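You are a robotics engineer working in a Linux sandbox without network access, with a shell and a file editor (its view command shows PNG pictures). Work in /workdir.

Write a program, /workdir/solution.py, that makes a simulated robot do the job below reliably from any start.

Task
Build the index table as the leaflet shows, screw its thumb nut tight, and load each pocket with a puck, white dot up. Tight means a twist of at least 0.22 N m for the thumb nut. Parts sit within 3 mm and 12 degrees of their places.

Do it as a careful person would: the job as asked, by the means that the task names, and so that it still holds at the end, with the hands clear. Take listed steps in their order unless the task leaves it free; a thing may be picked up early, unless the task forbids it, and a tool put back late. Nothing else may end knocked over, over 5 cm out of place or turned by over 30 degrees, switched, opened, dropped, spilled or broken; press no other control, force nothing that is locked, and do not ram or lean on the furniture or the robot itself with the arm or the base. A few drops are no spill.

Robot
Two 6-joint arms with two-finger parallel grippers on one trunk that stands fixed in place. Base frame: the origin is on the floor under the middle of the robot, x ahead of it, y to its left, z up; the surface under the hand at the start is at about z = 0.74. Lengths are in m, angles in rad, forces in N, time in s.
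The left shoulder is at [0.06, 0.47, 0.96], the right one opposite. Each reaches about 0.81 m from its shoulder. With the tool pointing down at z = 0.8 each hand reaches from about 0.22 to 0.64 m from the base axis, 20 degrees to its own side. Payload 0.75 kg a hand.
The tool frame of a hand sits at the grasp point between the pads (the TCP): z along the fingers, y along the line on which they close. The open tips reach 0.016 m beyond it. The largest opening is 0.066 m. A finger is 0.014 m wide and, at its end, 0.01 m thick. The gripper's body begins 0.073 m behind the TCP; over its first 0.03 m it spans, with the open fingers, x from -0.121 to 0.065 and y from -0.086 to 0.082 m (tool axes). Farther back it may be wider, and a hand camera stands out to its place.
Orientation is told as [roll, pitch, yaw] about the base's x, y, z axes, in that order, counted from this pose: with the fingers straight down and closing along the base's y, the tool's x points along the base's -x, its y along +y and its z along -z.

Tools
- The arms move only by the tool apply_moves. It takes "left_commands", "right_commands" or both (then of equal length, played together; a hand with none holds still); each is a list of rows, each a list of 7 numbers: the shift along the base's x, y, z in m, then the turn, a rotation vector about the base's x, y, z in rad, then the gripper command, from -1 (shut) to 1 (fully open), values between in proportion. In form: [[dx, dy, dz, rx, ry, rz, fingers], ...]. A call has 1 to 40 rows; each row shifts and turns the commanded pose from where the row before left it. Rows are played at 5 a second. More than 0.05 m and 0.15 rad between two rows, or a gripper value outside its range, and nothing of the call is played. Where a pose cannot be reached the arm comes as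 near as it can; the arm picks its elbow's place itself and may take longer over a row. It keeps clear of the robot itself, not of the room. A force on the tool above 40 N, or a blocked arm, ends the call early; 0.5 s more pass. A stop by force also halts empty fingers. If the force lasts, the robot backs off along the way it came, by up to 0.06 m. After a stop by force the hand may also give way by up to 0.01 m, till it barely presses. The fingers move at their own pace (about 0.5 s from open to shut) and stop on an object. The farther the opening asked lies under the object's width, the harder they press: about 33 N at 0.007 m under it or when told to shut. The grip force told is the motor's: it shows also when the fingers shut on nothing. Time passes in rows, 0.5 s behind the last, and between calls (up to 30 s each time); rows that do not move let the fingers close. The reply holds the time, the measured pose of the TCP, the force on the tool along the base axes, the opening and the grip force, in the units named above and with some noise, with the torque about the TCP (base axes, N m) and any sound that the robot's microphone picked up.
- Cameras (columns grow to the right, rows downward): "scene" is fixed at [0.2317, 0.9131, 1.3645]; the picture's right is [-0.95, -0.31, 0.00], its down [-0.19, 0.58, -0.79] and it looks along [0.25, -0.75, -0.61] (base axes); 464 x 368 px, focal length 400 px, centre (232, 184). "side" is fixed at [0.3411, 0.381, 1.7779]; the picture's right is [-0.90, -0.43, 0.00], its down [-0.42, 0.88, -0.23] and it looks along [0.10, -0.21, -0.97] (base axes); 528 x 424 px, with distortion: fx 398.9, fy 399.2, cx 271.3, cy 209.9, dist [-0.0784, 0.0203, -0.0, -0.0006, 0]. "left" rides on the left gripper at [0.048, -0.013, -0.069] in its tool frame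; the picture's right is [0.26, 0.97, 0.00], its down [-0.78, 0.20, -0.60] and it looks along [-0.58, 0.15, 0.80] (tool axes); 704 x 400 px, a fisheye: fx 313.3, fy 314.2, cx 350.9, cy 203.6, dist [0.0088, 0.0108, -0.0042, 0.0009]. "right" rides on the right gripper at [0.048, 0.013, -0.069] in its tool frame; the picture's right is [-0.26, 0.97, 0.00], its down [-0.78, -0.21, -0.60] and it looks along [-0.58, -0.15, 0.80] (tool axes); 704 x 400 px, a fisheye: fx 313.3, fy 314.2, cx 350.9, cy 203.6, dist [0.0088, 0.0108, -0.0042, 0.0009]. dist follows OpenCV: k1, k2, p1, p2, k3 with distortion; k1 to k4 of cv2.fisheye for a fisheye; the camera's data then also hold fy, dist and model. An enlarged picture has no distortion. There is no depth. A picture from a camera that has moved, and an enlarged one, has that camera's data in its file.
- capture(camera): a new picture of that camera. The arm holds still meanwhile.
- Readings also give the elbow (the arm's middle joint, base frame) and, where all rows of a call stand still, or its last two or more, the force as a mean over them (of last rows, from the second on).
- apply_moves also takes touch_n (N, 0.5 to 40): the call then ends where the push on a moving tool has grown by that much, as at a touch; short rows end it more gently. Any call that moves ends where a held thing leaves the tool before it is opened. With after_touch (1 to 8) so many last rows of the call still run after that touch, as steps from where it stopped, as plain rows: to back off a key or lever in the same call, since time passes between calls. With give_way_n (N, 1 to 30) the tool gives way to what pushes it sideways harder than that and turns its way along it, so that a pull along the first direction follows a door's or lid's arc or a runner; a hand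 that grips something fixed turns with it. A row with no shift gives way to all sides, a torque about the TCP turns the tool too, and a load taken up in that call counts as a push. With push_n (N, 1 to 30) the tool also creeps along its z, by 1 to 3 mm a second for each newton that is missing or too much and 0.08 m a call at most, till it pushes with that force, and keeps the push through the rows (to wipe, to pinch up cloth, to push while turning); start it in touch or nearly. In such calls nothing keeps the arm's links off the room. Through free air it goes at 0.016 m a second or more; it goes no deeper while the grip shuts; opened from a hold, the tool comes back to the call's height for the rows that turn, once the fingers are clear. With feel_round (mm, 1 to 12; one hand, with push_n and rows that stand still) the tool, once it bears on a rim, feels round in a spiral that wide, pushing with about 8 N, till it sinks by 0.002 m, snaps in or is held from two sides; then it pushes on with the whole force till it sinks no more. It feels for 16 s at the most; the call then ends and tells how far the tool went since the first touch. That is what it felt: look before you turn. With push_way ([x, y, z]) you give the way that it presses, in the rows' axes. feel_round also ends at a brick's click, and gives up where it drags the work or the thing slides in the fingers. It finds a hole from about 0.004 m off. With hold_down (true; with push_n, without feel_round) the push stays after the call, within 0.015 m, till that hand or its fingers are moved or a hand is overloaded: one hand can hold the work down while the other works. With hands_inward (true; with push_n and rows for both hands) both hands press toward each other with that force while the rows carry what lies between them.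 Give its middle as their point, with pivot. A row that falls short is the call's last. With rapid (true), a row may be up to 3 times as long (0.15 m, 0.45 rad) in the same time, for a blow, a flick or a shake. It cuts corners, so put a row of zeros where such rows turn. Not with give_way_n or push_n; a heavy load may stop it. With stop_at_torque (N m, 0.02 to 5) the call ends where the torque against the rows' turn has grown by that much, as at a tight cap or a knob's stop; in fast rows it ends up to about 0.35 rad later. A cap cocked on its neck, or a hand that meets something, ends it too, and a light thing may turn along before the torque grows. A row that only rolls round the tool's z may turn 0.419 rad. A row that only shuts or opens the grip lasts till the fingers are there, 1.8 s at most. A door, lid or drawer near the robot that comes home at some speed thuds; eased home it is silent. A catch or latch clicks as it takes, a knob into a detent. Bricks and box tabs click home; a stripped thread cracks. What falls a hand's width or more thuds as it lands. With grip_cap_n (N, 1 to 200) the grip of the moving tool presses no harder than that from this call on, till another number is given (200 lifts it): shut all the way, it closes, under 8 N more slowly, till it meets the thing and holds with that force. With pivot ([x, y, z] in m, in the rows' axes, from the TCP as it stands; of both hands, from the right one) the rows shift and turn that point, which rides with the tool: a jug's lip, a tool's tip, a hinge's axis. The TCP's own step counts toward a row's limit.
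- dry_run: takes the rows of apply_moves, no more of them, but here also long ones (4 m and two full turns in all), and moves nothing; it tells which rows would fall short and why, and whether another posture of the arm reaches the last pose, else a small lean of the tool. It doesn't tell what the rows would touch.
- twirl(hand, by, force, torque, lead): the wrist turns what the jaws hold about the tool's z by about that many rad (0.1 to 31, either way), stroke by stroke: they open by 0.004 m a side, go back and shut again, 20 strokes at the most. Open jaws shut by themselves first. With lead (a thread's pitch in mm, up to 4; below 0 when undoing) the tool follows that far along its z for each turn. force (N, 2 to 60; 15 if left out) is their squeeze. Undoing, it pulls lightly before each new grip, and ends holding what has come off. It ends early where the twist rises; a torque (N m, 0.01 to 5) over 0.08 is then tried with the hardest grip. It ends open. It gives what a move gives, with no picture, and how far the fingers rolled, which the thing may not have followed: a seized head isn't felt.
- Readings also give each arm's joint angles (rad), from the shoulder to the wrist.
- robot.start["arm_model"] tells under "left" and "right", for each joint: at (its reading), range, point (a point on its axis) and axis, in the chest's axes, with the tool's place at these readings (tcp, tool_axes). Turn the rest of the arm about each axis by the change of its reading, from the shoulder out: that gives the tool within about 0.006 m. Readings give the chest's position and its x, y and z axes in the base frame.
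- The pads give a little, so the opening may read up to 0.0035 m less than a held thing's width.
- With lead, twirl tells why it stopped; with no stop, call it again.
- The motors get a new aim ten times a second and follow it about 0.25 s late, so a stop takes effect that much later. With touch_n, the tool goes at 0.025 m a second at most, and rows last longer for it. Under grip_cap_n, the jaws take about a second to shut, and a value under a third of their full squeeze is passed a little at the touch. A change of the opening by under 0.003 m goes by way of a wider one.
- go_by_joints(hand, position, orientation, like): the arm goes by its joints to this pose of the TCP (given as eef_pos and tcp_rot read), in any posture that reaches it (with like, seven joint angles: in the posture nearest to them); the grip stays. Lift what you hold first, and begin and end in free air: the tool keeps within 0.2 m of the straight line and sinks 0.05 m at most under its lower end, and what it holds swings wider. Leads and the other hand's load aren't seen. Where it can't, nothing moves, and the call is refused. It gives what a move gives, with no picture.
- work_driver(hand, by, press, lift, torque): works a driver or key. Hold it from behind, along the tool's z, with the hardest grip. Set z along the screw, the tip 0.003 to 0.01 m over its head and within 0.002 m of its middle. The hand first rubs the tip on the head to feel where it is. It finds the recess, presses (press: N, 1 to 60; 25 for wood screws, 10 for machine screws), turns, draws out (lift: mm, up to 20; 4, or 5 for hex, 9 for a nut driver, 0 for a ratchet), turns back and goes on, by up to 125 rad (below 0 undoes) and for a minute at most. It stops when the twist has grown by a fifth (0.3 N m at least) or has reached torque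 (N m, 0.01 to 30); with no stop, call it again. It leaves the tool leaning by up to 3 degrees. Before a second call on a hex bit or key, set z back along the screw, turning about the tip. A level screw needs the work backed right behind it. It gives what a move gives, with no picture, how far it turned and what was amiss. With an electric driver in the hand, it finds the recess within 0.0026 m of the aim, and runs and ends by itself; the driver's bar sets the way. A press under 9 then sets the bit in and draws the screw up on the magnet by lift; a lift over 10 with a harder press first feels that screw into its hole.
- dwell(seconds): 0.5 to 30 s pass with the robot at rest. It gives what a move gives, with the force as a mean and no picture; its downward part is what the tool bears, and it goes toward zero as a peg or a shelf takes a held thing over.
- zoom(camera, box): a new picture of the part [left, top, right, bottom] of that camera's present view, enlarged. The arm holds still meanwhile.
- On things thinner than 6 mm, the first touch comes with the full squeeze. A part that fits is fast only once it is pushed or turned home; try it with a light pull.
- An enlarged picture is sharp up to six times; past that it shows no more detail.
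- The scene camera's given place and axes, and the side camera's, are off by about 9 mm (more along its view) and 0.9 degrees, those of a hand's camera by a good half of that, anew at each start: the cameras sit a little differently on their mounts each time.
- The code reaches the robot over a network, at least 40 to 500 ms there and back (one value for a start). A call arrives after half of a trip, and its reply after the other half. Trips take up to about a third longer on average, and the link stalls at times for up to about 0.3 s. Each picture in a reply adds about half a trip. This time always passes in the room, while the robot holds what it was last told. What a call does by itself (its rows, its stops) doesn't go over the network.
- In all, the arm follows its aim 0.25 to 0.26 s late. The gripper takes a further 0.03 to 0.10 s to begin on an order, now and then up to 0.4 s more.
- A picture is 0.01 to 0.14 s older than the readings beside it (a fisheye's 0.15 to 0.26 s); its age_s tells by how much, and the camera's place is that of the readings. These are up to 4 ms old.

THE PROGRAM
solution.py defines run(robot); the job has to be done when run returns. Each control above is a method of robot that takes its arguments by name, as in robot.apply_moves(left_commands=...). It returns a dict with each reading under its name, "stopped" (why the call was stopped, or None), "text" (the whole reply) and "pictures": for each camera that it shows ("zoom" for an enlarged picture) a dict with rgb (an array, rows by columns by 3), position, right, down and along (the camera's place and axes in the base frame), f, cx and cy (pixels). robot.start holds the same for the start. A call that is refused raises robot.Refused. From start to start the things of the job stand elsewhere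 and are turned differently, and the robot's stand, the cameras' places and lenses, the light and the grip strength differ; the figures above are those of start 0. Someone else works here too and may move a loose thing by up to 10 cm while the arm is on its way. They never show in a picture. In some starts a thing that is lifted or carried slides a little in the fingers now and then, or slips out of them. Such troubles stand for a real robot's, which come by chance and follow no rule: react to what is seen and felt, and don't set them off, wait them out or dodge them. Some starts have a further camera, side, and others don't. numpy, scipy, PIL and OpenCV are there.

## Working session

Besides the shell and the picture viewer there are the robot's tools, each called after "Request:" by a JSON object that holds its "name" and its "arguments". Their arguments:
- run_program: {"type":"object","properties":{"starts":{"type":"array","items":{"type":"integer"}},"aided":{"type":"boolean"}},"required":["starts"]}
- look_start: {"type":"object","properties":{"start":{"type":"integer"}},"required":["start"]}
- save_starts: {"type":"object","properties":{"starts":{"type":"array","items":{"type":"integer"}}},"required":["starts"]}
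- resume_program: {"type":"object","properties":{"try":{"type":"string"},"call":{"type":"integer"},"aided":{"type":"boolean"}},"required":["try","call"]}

Start 0 reads:
time_s: 0.0
left_eef_pos: [0.3063, 0.1778, 1.0924]
left_tcp_rot: [0.016, 0.012, -0.002]
left_contact_force: [-0.3, 0.3, -0.3]
left_wrist_torque: [-0.02, 0.0, -0.01]
left_finger_gap: 0.0659
left_grip_force: 0.2
left_joint angles: [0.871, 0.099, 0.0, 1.339, 0.0, 1.724, 0.867]
left_elbow: [0.1178, 0.4005, 1.2537]
right_eef_pos: [0.3416, -0.0851, 0.9738]
right_tcp_rot: [-0.019, 0.012, 0.004]
right_contact_force: [0.4, -0.7, -0.2]
right_wrist_torque: [-0.02, 0.01, -0.01]
right_finger_gap: 0.0662
right_grip_force: 0.1
right_joint angles: [0.939, 0.445, 0.0, 1.232, 0.0, 1.487, 0.934]
right_elbow: [0.1678, -0.3216, 1.2037]
chest position: [-0.0001, 0.0, 0.9601]
chest axes: [[1.0, 0.0, 0.0], [0.0, 1.0, 0.0], [0.0, 0.0, 1.0]]
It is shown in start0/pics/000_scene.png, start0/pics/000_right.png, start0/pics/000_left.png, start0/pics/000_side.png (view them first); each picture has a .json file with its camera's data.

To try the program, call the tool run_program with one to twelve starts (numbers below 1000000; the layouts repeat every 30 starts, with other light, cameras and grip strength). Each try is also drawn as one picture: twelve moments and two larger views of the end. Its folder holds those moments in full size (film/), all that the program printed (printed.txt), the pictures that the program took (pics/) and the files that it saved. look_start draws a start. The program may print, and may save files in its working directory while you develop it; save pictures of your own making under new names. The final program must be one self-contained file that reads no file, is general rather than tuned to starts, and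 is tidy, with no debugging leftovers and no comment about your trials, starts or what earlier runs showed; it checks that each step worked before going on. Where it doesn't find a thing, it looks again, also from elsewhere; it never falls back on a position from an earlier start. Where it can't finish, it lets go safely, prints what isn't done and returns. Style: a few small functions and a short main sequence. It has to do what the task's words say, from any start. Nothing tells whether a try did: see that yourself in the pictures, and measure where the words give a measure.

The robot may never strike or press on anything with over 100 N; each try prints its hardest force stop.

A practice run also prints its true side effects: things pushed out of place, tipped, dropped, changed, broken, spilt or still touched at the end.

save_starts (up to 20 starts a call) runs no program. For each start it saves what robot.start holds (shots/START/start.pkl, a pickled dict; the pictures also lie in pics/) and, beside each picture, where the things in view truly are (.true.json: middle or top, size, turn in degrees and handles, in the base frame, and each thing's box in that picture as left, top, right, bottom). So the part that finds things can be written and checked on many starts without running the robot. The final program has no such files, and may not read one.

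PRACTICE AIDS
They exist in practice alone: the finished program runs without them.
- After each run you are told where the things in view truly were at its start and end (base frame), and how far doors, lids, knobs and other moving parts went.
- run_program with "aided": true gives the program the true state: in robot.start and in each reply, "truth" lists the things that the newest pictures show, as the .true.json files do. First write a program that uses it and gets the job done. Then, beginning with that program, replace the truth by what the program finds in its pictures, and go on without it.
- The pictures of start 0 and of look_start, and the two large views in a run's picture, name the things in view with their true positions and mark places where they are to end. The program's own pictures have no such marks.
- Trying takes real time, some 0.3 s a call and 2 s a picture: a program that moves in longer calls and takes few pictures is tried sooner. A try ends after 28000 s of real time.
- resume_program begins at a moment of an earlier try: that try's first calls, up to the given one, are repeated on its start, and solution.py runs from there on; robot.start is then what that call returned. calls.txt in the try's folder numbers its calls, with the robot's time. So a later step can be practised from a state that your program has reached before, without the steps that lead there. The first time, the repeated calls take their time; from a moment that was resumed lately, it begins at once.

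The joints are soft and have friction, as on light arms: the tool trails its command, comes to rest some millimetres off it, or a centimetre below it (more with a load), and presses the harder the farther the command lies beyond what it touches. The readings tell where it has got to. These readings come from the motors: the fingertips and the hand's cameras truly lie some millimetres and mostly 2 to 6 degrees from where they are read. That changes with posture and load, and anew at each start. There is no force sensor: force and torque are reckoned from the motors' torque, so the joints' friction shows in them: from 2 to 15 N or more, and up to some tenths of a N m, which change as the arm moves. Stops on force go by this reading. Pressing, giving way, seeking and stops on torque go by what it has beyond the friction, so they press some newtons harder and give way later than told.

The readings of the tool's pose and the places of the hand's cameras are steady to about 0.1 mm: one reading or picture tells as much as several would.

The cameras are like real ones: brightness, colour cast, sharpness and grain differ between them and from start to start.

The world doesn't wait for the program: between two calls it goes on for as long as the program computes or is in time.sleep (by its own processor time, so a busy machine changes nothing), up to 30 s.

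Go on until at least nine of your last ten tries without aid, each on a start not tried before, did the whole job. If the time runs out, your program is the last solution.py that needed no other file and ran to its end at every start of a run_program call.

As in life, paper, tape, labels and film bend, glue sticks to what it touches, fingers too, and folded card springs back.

```bash
cd /workdir; ls -laR . | head -50; for f in start0/pics/*.json; do echo $f; cat $f; echo; done; nproc; free -g; python3 -c "import cv2, scipy, numpy; print(cv2.__version__, scipy.__version__, numpy.__version__)"; pip list 2>/dev/null
```

```text
.:
total 16
drwxr-xr-x  4 agent agent 4096 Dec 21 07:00 .
drwxr-xr-x 22 root  root  4096 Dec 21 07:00 ..
drwxr-xr-x  2 agent agent 4096 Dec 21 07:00 pics
drwxr-xr-x  3 agent agent 4096 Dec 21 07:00 start0

./pics:
total 8
drwxr-xr-x 2 agent agent 4096 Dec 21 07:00 .
drwxr-xr-x 4 agent agent 4096 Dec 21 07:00 ..

./start0:
total 12
drwxr-xr-x 3 agent agent 4096 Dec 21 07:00 .
drwxr-xr-x 4 agent agent 4096 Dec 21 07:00 ..
drwxr-xr-x 2 agent agent 4096 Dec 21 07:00 pics

./start0/pics:
total 1284
drwxr-xr-x 2 agent agent   4096 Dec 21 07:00 .
drwxr-xr-x 3 agent agent   4096 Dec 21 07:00 ..
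-rw-r--r-- 1 agent agent    270 Jan  1  1970 000_left.json
-rw-r--r-- 1 agent agent 368972 Jan  1  1970 000_left.png
-rw-r--r-- 1 agent agent    275 Jan  1  1970 000_right.json
-rw-r--r-- 1 agent agent 342229 Jan  1  1970 000_right.png
-rw-r--r-- 1 agent agent    198 Jan  1  1970 000_scene.json
-rw-r--r-- 1 agent agent 250979 Jan  1  1970 000_scene.png
-rw-r--r-- 1 agent agent    274 Jan  1  1970 000_side.json
-rw-r--r-- 1 agent agent 318842 Jan  1  1970 000_side.png
start0/pics/000_left.json
{"position": [0.2601, 0.1645, 1.163], "right": [-0.2532, 0.9672, 0.02], "down": [0.785, 0.1934, 0.5886], "along": [0.5654, 0.1647, -0.8082], "f": 313.3, "cx": 350.9, "cy": 203.6, "fy": 314.2, "dist": [0.0088, 0.0108, -0.0042, 0.0009], "model": "fisheye", "age_s": 0.229}
start0/pics/000_right.json
{"position": [0.2945, -0.0718, 1.0438], "right": [0.2516, 0.9677, -0.021], "down": [0.7848, -0.1912, 0.5895], "along": [0.5663, -0.1648, -0.8076], "f": 313.3, "cx": 350.9, "cy": 203.6, "fy": 314.2, "dist": [0.0088, 0.0108, -0.0042, 0.0009], "model": "fisheye", "age_s": 0.22}
start0/pics/000_scene.json
{"position": [0.2317, 0.9131, 1.3645], "right": [-0.9494, -0.314, 0.0], "down": [-0.1916, 0.5794, -0.7922], "along": [0.2488, -0.7521, -0.6102], "f": 400.0, "cx": 232.0, "cy": 184.0, "age_s": 0.026}
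start0/pics/000_side.json
{"position": [0.3411, 0.381, 1.7779], "right": [-0.9041, -0.4274, 0.0], "down": [-0.4158, 0.8795, -0.2313], "along": [0.0989, -0.2091, -0.9729], "f": 398.9, "cx": 271.3, "cy": 209.9, "fy": 399.2, "dist": [-0.0784, 0.0203, -0.0, -0.0006, 0], "model": "radial", "age_s": 0.05}
2
               total        used        free      shared  buff/cache   available
Mem:               3           0           3           0           0           3
Swap:              0           0           0
4.12.0 1.16.1 2.3.5
```

View /workdir/start0/pics/000_scene.png

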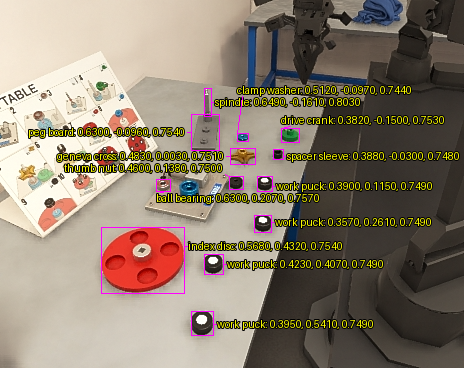

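View /workdir/start0/pics/000_right.png

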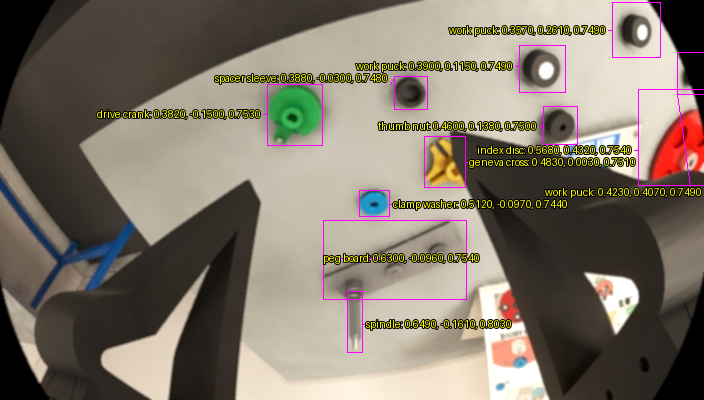

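View /workdir/start0/pics/000_left.png

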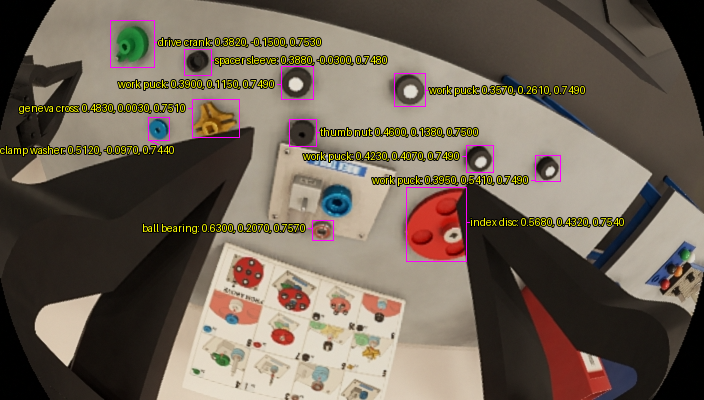

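View /workdir/start0/pics/000_side.png

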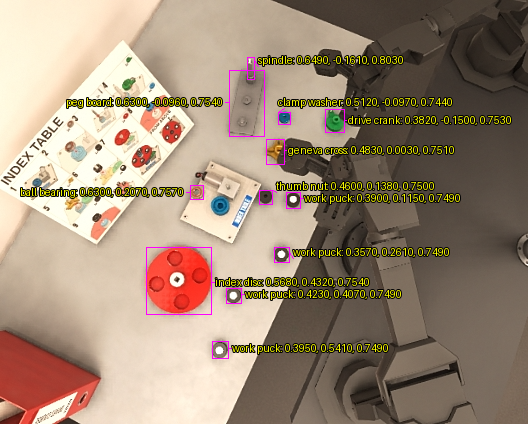

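```bash
cd /workdir; cat > solution.py <<'E'
def run(robot):
    print(robot.start.keys())
    print({k:v for k,v in robot.start.items() if k not in('pictures',)})
    for box in ([0,40,200,260],[0,120,100,250],[60,60,170,200],[135,160,235,240],[90,215,200,300],[180,80,310,170]):
        r=robot.zoom(camera='scene',box=box); print(r['text'])
    for box in ([0,35,200,250],[80,35,200,155],[50,80,170,200],[0,130,120,250],[170,150,280,250]):
        r=robot.zoom(camera='side',box=box); print(r['text'])
    for box in ([180,230,410,400],[260,130,410,250]):
        r=robot.zoom(camera='left',box=box); print(r['text'])
E
```

```text
(no output)
```

Request:
{"name": "run_program", "arguments": {"starts": [0], "aided": true}}

```text
start 0: the program ran to its end; ended at 5 s after 13 calls; force stops 0; side effects: none; picture: runs/001_start0/film.png
truly, at the start (base frame, m): ball bearing middle [0.63, 0.207, 0.757], turned 118.0 degrees; spindle middle [0.649, -0.161, 0.803], turned -74.0 degrees; geneva cross middle [0.483, 0.003, 0.751], turned -153.0 degrees; drive crank middle [0.382, -0.15, 0.753], turned -48.0 degrees; spacer sleeve middle [0.388, -0.03, 0.748], turned -159.0 degrees; index disc middle [0.568, 0.432, 0.754], turned -8.0 degrees; clamp washer middle [0.512, -0.097, 0.744], turned -175.0 degrees; work puck middle [0.395, 0.541, 0.749], turned -167.0 degrees; work puck middle [0.423, 0.407, 0.749], turned -80.0 degrees; work puck middle [0.357, 0.261, 0.749], turned 29.0 degrees; work puck middle [0.39, 0.115, 0.749], turned -15.0 degrees; thumb nut middle [0.46, 0.138, 0.75], turned -76.0 degrees; peg board middle [0.63, -0.096, 0.754], turned -74.0 degrees
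truly, at the end (base frame, m): ball bearing middle [0.63, 0.207, 0.757], turned 118.0 degrees; spindle middle [0.649, -0.161, 0.803], turned -74.0 degrees; geneva cross middle [0.483, 0.003, 0.751], turned -153.0 degrees; drive crank middle [0.382, -0.15, 0.753], turned -48.0 degrees; spacer sleeve middle [0.388, -0.03, 0.748], turned -159.0 degrees; index disc middle [0.568, 0.432, 0.754], turned -8.0 degrees; clamp washer middle [0.512, -0.097, 0.744], turned -175.0 degrees; work puck middle [0.395, 0.541, 0.749], turned -167.0 degrees; work puck middle [0.423, 0.407, 0.749], turned -80.0 degrees; work puck middle [0.357, 0.261, 0.749], turned 29.0 degrees; work puck middle [0.39, 0.115, 0.749], turned -15.0 degrees; thumb nut middle [0.46, 0.138, 0.75], turned -76.0 degrees; peg board middle [0.63, -0.096, 0.754], turned -74.0 degrees
 [0.038, 0.037, 0.019], 'yaw': -15.0, 'tilt': 0, 'foot_top_z': [0.74, 0.759]}, {'name': 'thumb nut', 'centre': [0.46, 0.138, 0.75], 'size': [0.036, 0.036, 0.02], 'yaw': -76.0, 'tilt': 0, 'foot_top_z': [0.74, 0.76]}, {'name': 'peg board', 'centre': [0.63, -0.096, 0.754], 'size': [0.2, 0.07, 0.028], 'yaw': -74.0, 'tilt': 0, 'foot_top_z': [0.74, 0.768]}], 'arm_model': {'left': {'at': [0.87057, 0.09931, 0.0, 1.33937, 0.00017, 1.72386, 0.86708], 'range': [[-3.05433, 3.05433], [-1.81514, 1.22173], [0.0, 0.0], [0.03491, 3.10669], [-3.05433, 3.05433], [-1.8326, 2.19911], [-3.05433, 3.05433]], 'point': [[0.06, 0.47, -0.048], [0.06, 0.47, 0.0], [0.06, 0.47, 0.0], [0.1174, 0.4019, 0.2926], [0.2451, 0.2503, 0.3189], [0.309, 0.1745, 0.3321], [0.3076, 0.1762, 0.2274]], 'axis': [[0.0, 0.0, -1.0], [0.7647, 0.6444, 0.0], [0.0, 0.0, 0.0], [0.7647, 0.6444, 0.0], [-0.6388, 0.758, -0.1316], [0.7647, 0.6444, -0.0001], [0.0138, -0.0161, 0.9998]], 'slides':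 [False, False, False, False, False, False, False], 'tcp': [0.3063, 0.1777, 0.1324], 'tool_axes': [[-0.9999, 0.0026, 0.013], [0.0028, 0.9999, 0.0161], [-0.013, 0.0161, -0.9998]]}, 'right': {'at': [0.93934, 0.44541, 0.0, 1.23133, -0.0007, 1.48754, 0.93445], 'range': [[-3.05433, 3.05433], [-1.81514, 1.22173], [0.0, 0.0], [0.03491, 3.10669], [-3.05433, 3.05433], [-1.8326, 2.19911], [-3.05433, 3.05433]], 'point': [[0.06, -0.47, -0.0481], [0.06, -0.47, 0.0], [0.06, -0.47, 0.0], [0.168, -0.3223, 0.2451], [0.2854, -0.1618, 0.224], [0.3441, -0.0815, 0.2134], [0.3428, -0.0835, 0.1087]], 'axis': [[0.0, 0.0, 1.0], [-0.8072, 0.5903, 0.0], [0.0, 0.0, 0.0], [-0.8072, 0.5903, 0.0], [0.587, 0.8027, -0.1057], [-0.8072, 0.5902, -0.0008], [-0.0128, -0.0187, -0.9997]], 'slides': [False, False, False, False, False, False, False], 'tcp': [0.3416, -0.0852, 0.0137], 'tool_axes': [[-0.9999, -0.0041, 0.012], [-0.0044, 0.9998, -0.0187], [-0.012, -0.0187, -0.9998]]}}}
1.67 times; it has an f, cx and cy of its own
2.83 times; it has an f, cx and cy of its own
2.63 times; it has an f, cx and cy of its own
4.60 times; it has an f, cx and cy of its own
4.22 times; it has an f, cx and cy of its own
3.57 times; it has an f, cx and cy of its own
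1.89 times; it has an f, cx and cy of its own
3.40 times; it has an f, cx and cy of its own
3.43 times; it has an f, cx and cy of its own
3.42 times; it has an f, cx and cy of its own
4.23 times; it has an f, cx and cy of its own
2.43 times; it has an f, cx and cy of its own
4.51 times; it has an f, cx and cy of its own
```

Request:
{"name": "save_starts", "arguments": {"starts": [0,1,2,3,4,5,6,7,8,9,10,11,12,13,14,15,16,17,18,19]}}

```text
shots/0: start.pkl, pics/000_scene.true.json, pics/000_right.true.json, pics/000_left.true.json, pics/000_side.true.json
shots/1: start.pkl, pics/000_scene.true.json, pics/000_right.true.json, pics/000_left.true.json, pics/000_side.true.json
shots/2: start.pkl, pics/000_scene.true.json, pics/000_right.true.json, pics/000_left.true.json, pics/000_side.true.json
shots/3: start.pkl, pics/000_scene.true.json, pics/000_right.true.json, pics/000_left.true.json, pics/000_side.true.json
shots/4: start.pkl, pics/000_scene.true.json, pics/000_right.true.json, pics/000_left.true.json, pics/000_side.true.json
shots/5: start.pkl, pics/000_scene.true.json, pics/000_right.true.json, pics/000_left.true.json, pics/000_side.true.json
shots/6: start.pkl, pics/000_scene.true.json, pics/000_right.true.json, pics/000_left.true.json, pics/000_side.true.json
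shots/7: start.pkl, pics/000_scene.true.json, pics/000_right.true.json, pics/000_left.true.json, pics/000_side.true.json
shots/8: start.pkl, pics/000_scene.true.json, pics/000_right.true.json, pics/000_left.true.json, pics/000_side.true.json
shots/9: start.pkl, pics/000_scene.true.json, pics/000_right.true.json, pics/000_left.true.json, pics/000_side.true.json
shots/10: start.pkl, pics/000_scene.true.json, pics/000_right.true.json, pics/000_left.true.json, pics/000_side.true.json
shots/11: start.pkl, pics/000_scene.true.json, pics/000_right.true.json, pics/000_left.true.json, pics/000_side.true.json
shots/12: start.pkl, pics/000_scene.true.json, pics/000_right.true.json, pics/000_left.true.json, pics/000_side.true.json
shots/13: start.pkl, pics/000_scene.true.json, pics/000_right.true.json, pics/000_left.true.json, pics/000_side.true.json
shots/14: start.pkl, pics/000_scene.true.json, pics/000_right.true.json, pics/000_left.true.json, pics/000_side.true.json
shots/15: start.pkl, pics/000_scene.true.json, pics/000_right.true.json, pics/000_left.true.json, pics/000_side.true.json
shots/16: start.pkl, pics/000_scene.true.json, pics/000_right.true.json, pics/000_left.true.json, pics/000_side.true.json
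shots/17: start.pkl, pics/000_scene.true.json, pics/000_right.true.json, pics/000_left.true.json, pics/000_side.true.json
shots/18: start.pkl, pics/000_scene.true.json, pics/000_right.true.json, pics/000_left.true.json, pics/000_side.true.json
shots/19: start.pkl, pics/000_scene.true.json, pics/000_right.true.json, pics/000_left.true.json, pics/000_side.true.json
```

```bash
cd /workdir; ls -R runs/001_start0 | head -80; cat shots/0/pics/000_scene.true.json; echo; head -c 1500 runs/001_start0/printed.txt; cat runs/001_start0/calls.txt; ls shots/*/pics/*side.png
```

```text
runs/001_start0:
calls.txt
film
film.png
pics
printed.txt
solution.py

runs/001_start0/film:
00_0s.png
01_0s.png
02_0s.png
03_0s.png
04_0s.png
05_0s.png
06_5s.png
07_5s.png
08_5s.png
09_5s.png
10_5s.png
11_5s.png

runs/001_start0/pics:
000_left.json
000_left.png
000_right.json
000_right.png
000_scene.json
000_scene.png
000_side.json
000_side.png
001_zoom.json
001_zoom.png
002_zoom.json
002_zoom.png
003_zoom.json
003_zoom.png
004_zoom.json
004_zoom.png
005_zoom.json
005_zoom.png
006_zoom.json
006_zoom.png
007_zoom.json
007_zoom.png
008_zoom.json
008_zoom.png
009_zoom.json
009_zoom.png
010_zoom.json
010_zoom.png
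011_zoom.json
011_zoom.png
012_zoom.json
012_zoom.png
013_zoom.json
013_zoom.png
{"time_s": 0.0, "things": [{"name": "ball bearing", "centre": [0.63, 0.207, 0.757], "size": [0.035, 0.035, 0.011], "yaw": 118.0, "tilt": 0, "foot_top_z": [0.752, 0.763], "box": [156, 179, 170, 191]}, {"name": "spindle", "centre": [0.649, -0.161, 0.803], "size": [0.021, 0.02, 0.111], "yaw": -74.0, "tilt": 0, "foot_top_z": [0.748, 0.859], "box": [204, 88, 211, 116]}, {"name": "geneva cross", "centre": [0.483, 0.003, 0.751], "size": [0.07, 0.07, 0.022], "yaw": -153.0, "tilt": 0, "foot_top_z": [0.74, 0.762], "box": [230, 148, 255, 164]}, {"name": "drive crank", "centre": [0.382, -0.15, 0.753], "size": [0.068, 0.051, 0.027], "yaw": -48.0, "tilt": 0, "foot_top_z": [0.74, 0.767], "box": [281, 128, 299, 142]}, {"name": "spacer sleeve", "centre": [0.388, -0.03, 0.748], "size": [0.028, 0.028, 0.016], "yaw": -159.0, "tilt": 0, "foot_top_z": [0.74, 0.756], "box": [273, 149, 283, 159]}, {"name": "index disc", "centre": [0.568, 0.432, 0.754], "size": [0.167, 0.167, 0.028], "yaw": -8.0, "tilt": 0, "foot_top_z": [0.74, 0.768], "box": [101, 227, 184, 293]}, {"name": "clamp washer", "centre": [0.512, -0.097, 0.744], "size": [0.034, 0.034, 0.008], "yaw": -175.0, "tilt": 0, "foot_top_z": [0.74, 0.748], "box": [237, 133, 248, 141]}, {"name": "work puck", "centre": [0.395, 0.541, 0.749], "size": [0.038, 0.037, 0.019], "yaw": -167.0, "tilt": 0, "foot_top_z": [0.74, 0.759], "box": [191, 311, 213, 335]}, {"name": "work puck", "centre": [0.423, 0.407, 0.749], "size": [0.038, 0.037, 0.019], "yaw": -80.0, "tilt": 0, "foot_top_z": [0.74, 0.759], "box": [204, 254, 223, 274]}, {"name": "work puck", "centre": [0.357, 0.261, 0.749], "size": [0.038, 0.037, 0.019], "yaw": 29.0, "tilt": 0, "foot_top_z": [0.74, 0.759], "box": [254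, 215, 271, 232]}, {"name": "work puck", "centre": [0.39, 0.115, 0.749], "size": [0.038, 0.037, 0.019], "yaw": -15.0, "tilt": 0, "foot_top_z": [0.74, 0.759], "box": [257, 176, 272, 191]}, {"name": "thumb nut", "centre": [0.46, 0.138, 0.75], "size": [0.036, 0.036, 0.02], "yaw": -76.0, "tilt": 0, "foot_top_z": [0.74, 0.76], "box": [229, 176, 243, 189]}, {"name": "peg board", "centre": [0.63, -0.096, 0.754], "size": [0.2, 0.07, 0.028], "yaw": -74.0, "tilt": 0, "foot_top_z": [0.74, 0.768], "box": [191, 114, 219, 150]}]}
dict_keys(['stopped', 'text', 'time_s', 'left_eef_pos', 'left_tcp_rot', 'left_contact_force', 'left_wrist_torque', 'left_finger_gap', 'left_grip_force', 'left_joint angles', 'left_elbow', 'right_eef_pos', 'right_tcp_rot', 'right_contact_force', 'right_wrist_torque', 'right_finger_gap', 'right_grip_force', 'right_joint angles', 'right_elbow', 'chest position', 'chest axes', 'truth', 'pictures', 'arm_model'])
{'stopped': None, 'text': 'time_s: 0.0\nleft_eef_pos: [0.3063, 0.1778, 1.0924]\nleft_tcp_rot: [0.016, 0.012, -0.002]\nleft_contact_force: [-0.3, 0.3, -0.3]\nleft_wrist_torque: [-0.02, 0.0, -0.01]\nleft_finger_gap: 0.0659\nleft_grip_force: 0.2\nleft_joint angles: [0.871, 0.099, 0.0, 1.339, 0.0, 1.724, 0.867]\nleft_elbow: [0.1178, 0.4005, 1.2537]\nright_eef_pos: [0.3416, -0.0851, 0.9738]\nright_tcp_rot: [-0.019, 0.012, 0.004]\nright_contact_force: [0.4, -0.7, -0.2]\nright_wrist_torque: [-0.02, 0.01, -0.01]\nright_finger_gap: 0.0662\nright_grip_force: 0.1\nright_joint angles: [0.939, 0.445, 0.0, 1.232, 0.0, 1.487, 0.934]\nright_elbow: [0.1678, -0.3216, 1.2037]\nchest position: [-0.0001, 0.0, 0.9601]\nchest axes: [[1.0, 0.0, 0.0], [0.0, 1.0, 0.0], [0.0, 0.0, 1.0]]', 'time_s': 0.0, 'left_eef_pos': [0.3063, 0.1778, 1.0924], 'left_tcp_rot': [0.016, 0.012, -0.002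], 'left_contact_force': [-0.3, 0.3, -0.3], 'left_wrist_torque': [-0.02, 0.0, -0.01], 'left_finger_gap': 0.0659, 'left_grip_force': 0.2, 'left_joint angles': [0.871, 0.099, 0.0, 1.339, 0.0, 1.724, 0.867], 'left_elbow': [0.1 0.2 s zoom
2 0.6 s zoom
3 0.9 s zoom
4 1.4 s zoom
5 1.8 s zoom
6 2.2 s zoom
7 2.6 s zoom
8 3.0 s zoom
9 3.5 s zoom
10 3.8 s zoom
11 4.2 s zoom
12 4.6 s zoom
13 5.0 s zoom
shots/0/pics/000_side.png
shots/1/pics/000_side.png
shots/10/pics/000_side.png
shots/11/pics/000_side.png
shots/12/pics/000_side.png
shots/13/pics/000_side.png
shots/14/pics/000_side.png
shots/15/pics/000_side.png
shots/16/pics/000_side.png
shots/17/pics/000_side.png
shots/18/pics/000_side.png
shots/19/pics/000_side.png
shots/2/pics/000_side.png
shots/3/pics/000_side.png
shots/4/pics/000_side.png
shots/5/pics/000_side.png
shots/6/pics/000_side.png
shots/7/pics/000_side.png
shots/8/pics/000_side.png
shots/9/pics/000_side.png
```

View /workdir/runs/001_start0/pics/001_zoom.png

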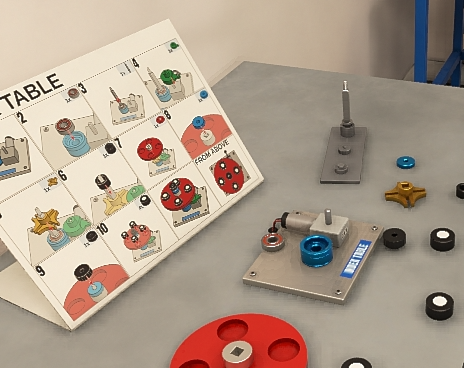

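View /workdir/runs/001_start0/pics/012_zoom.png

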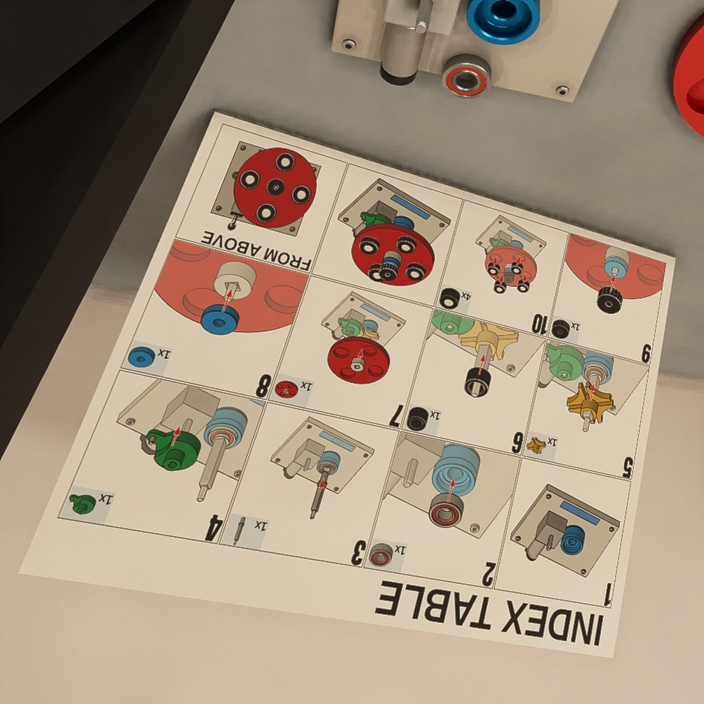

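View /workdir/runs/001_start0/pics/013_zoom.png

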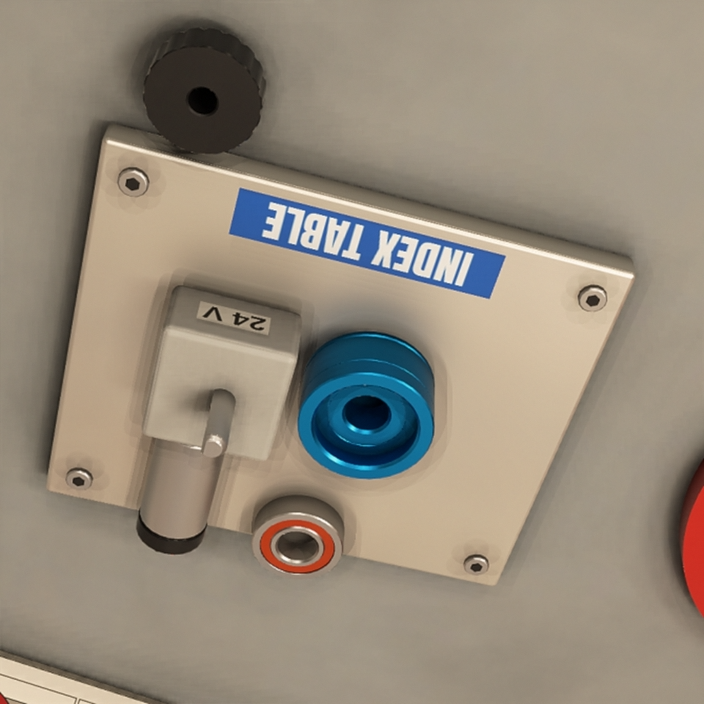

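View /workdir/runs/001_start0/pics/004_zoom.png

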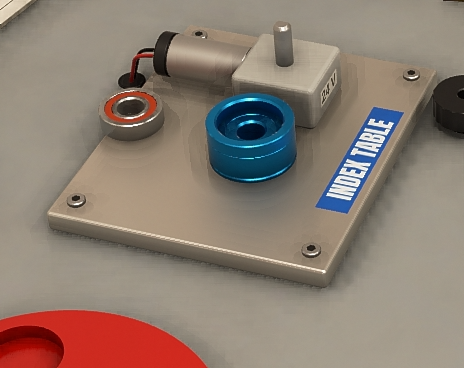

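```bash
cd /workdir; cat > solution.py <<'E'
def run(robot):
    # panels in left camera
    for cx,cy in [(375,372),(340,362),(300,358),(225,365),(372,350),(330,335),(275,330),(230,318),(378,308),(338,300),(292,292),(246,274),(265,372),(315,385),(360,390)]:
        h=30
        cy=min(cy,400-h)
        r=robot.zoom(camera='left',box=[cx-h,cy-h,cx+h,cy+h]); print(r['text'])
E
python3 - <<'E'
from PIL import Image
ims=[Image.open(f'/workdir/shots/{i}/pics/000_scene.png') for i in range(20)]
print([i.size for i in ims])
W=Image.new('RGB',(464*4,368*3))
for k in range(12): W.paste(ims[k],(464*(k%4),368*(k//4)))
W.save('/tmp/a.png')
E
```

```text
[(464, 368), (464, 368), (464, 368), (464, 368), (464, 368), (464, 368), (464, 368), (464, 368), (464, 368), (464, 368), (464, 368), (464, 368), (464, 368), (464, 368), (464, 368), (464, 368), (464, 368), (464, 368), (464, 368), (464, 368)]
```

Request:
{"name": "run_program", "arguments": {"starts": [0]}}

```text
start 0: the program ran to its end; ended at 6 s after 15 calls; force stops 0; side effects: none; picture: runs/003_start0/film.png
truly, at the start (base frame, m): ball bearing middle [0.63, 0.207, 0.757], turned 118.0 degrees; spindle middle [0.649, -0.161, 0.803], turned -74.0 degrees; geneva cross middle [0.483, 0.003, 0.751], turned -153.0 degrees; drive crank middle [0.382, -0.15, 0.753], turned -48.0 degrees; spacer sleeve middle [0.388, -0.03, 0.748], turned -159.0 degrees; index disc middle [0.568, 0.432, 0.754], turned -8.0 degrees; clamp washer middle [0.512, -0.097, 0.744], turned -175.0 degrees; work puck middle [0.395, 0.541, 0.749], turned -167.0 degrees; work puck middle [0.423, 0.407, 0.749], turned -80.0 degrees; work puck middle [0.357, 0.261, 0.749], turned 29.0 degrees; work puck middle [0.39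, 0.115, 0.749], turned -15.0 degrees; thumb nut middle [0.46, 0.138, 0.75], turned -76.0 degrees; peg board middle [0.63, -0.096, 0.754], turned -74.0 degrees
truly, at the end (base frame, m): ball bearing middle [0.63, 0.207, 0.757], turned 118.0 degrees; spindle middle [0.649, -0.161, 0.803], turned -74.0 degrees; geneva cross middle [0.483, 0.003, 0.751], turned -153.0 degrees; drive crank middle [0.382, -0.15, 0.753], turned -48.0 degrees; spacer sleeve middle [0.388, -0.03, 0.748], turned -159.0 degrees; index disc middle [0.568, 0.432, 0.754], turned -8.0 degrees; clamp washer middle [0.512, -0.097, 0.744], turned -175.0 degrees; work puck middle [0.395, 0.541, 0.749], turned -167.0 degrees; work puck middle [0.423, 0.407, 0.749], turned -80.0 degrees; work puck middle [0.357, 0.261, 0.749], turned 29.0 degrees; work puck middle [0.39, 0.115, 0.749], turned -15.0 degrees; thumb nut middle [0.46, 0.138, 0.75], turned -76.0 degrees; peg board middle [0.63, -0.096, 0.754], turned -74.0 degrees
8.38 times; it has an f, cx and cy of its own
8.38 times; it has an f, cx and cy of its own
8.38 times; it has an f, cx and cy of its own
7.31 times; it has an f, cx and cy of its own
8.38 times; it has an f, cx and cy of its own
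8.38 times; it has an f, cx and cy of its own
8.38 times; it has an f, cx and cy of its own
8.38 times; it has an f, cx and cy of its own
8.38 times; it has an f, cx and cy of its own
8.38 times; it has an f, cx and cy of its own
8.38 times; it has an f, cx and cy of its own
8.38 times; it has an f, cx and cy of its own
7.77 times; it has an f, cx and cy of its own
8.38 times; it has an f, cx and cy of its own
8.38 times; it has an f, cx and cy of its own
```

View /tmp/a.png

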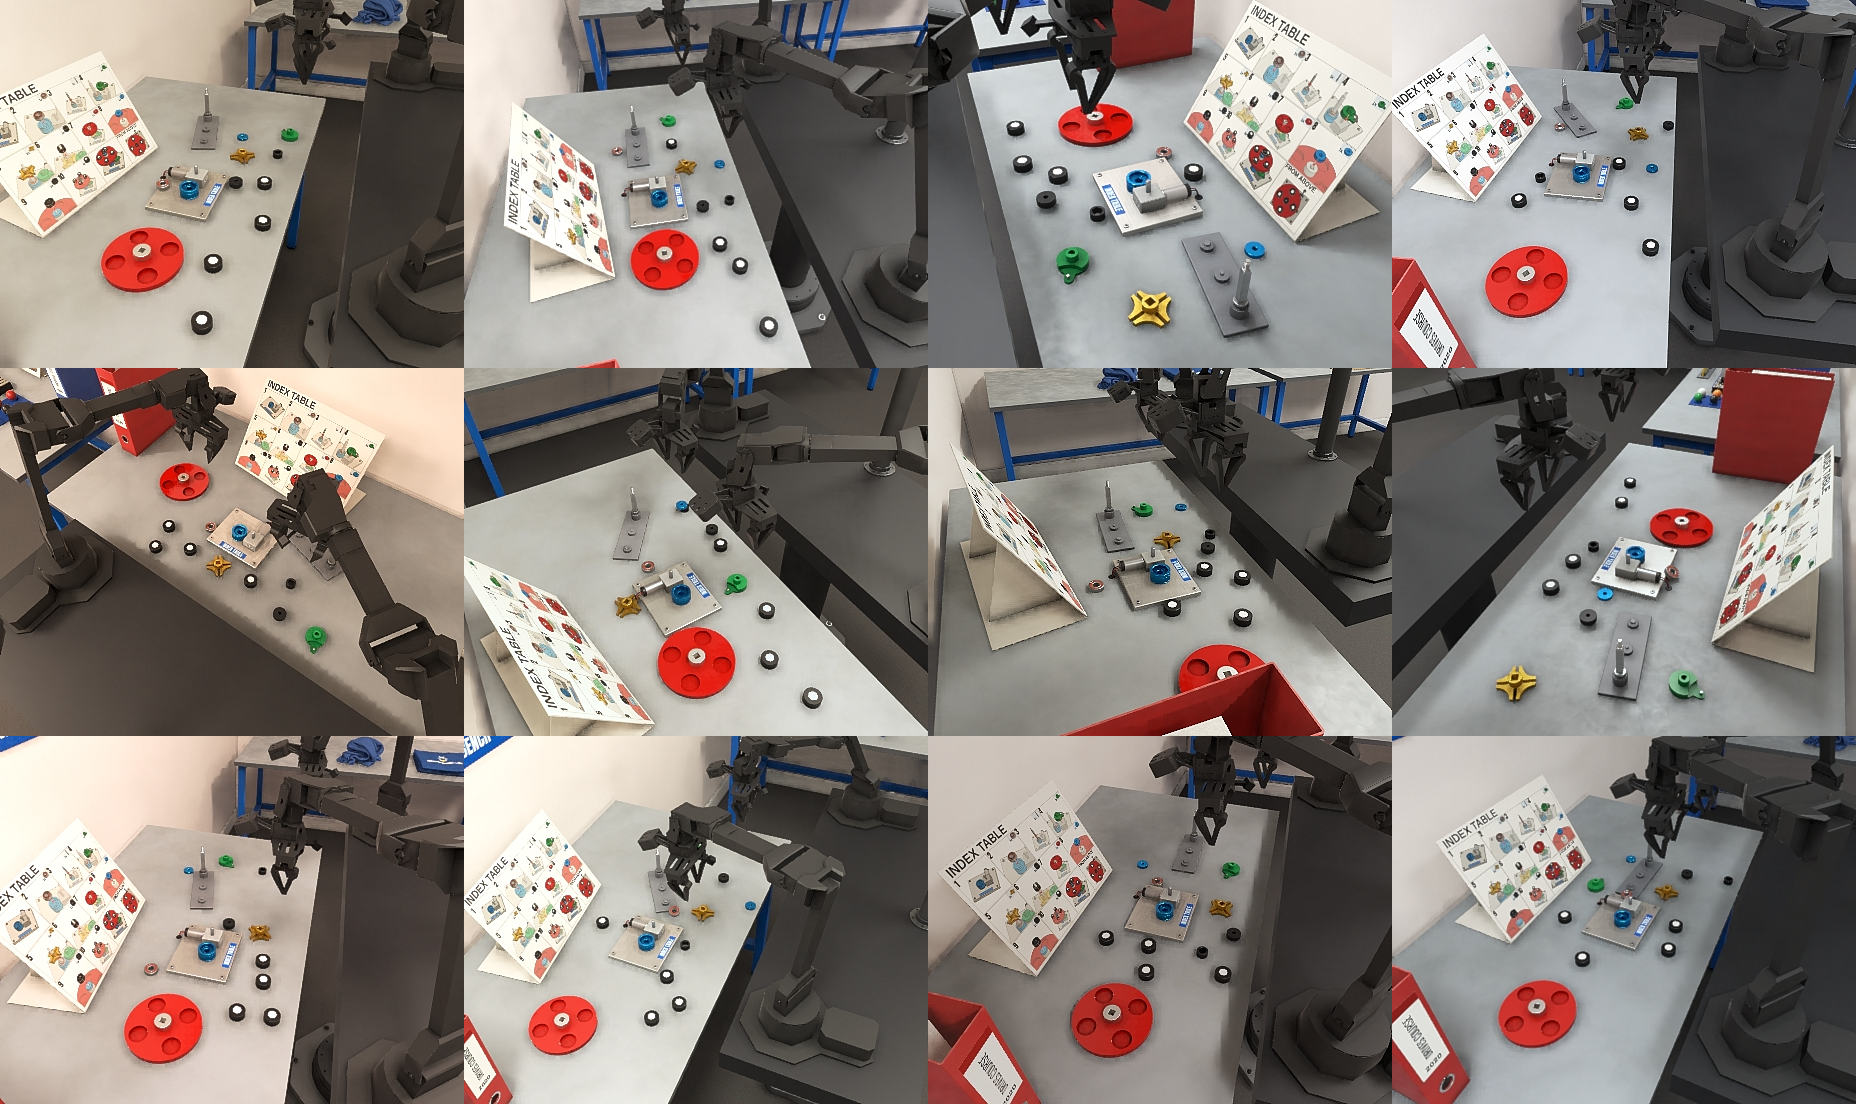

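```bash
cd /workdir; python3 - <<'E'
from PIL import Image
import glob
fs=sorted(glob.glob('runs/003_start0/pics/*zoom.png'))
ims=[Image.open(f).rotate(195,resample=Image.BICUBIC).resize((600,600)) for f in fs]
for n,(a,b) in enumerate([(0,6),(6,12),(12,15)]):
    W=Image.new('RGB',(1800,1200))
    for k,i in enumerate(ims[a:b]): W.paste(i,(600*(k%3),600*(k//3)))
    W.save(f'/tmp/a{n}.png')
E
```

```text
(no output)
```

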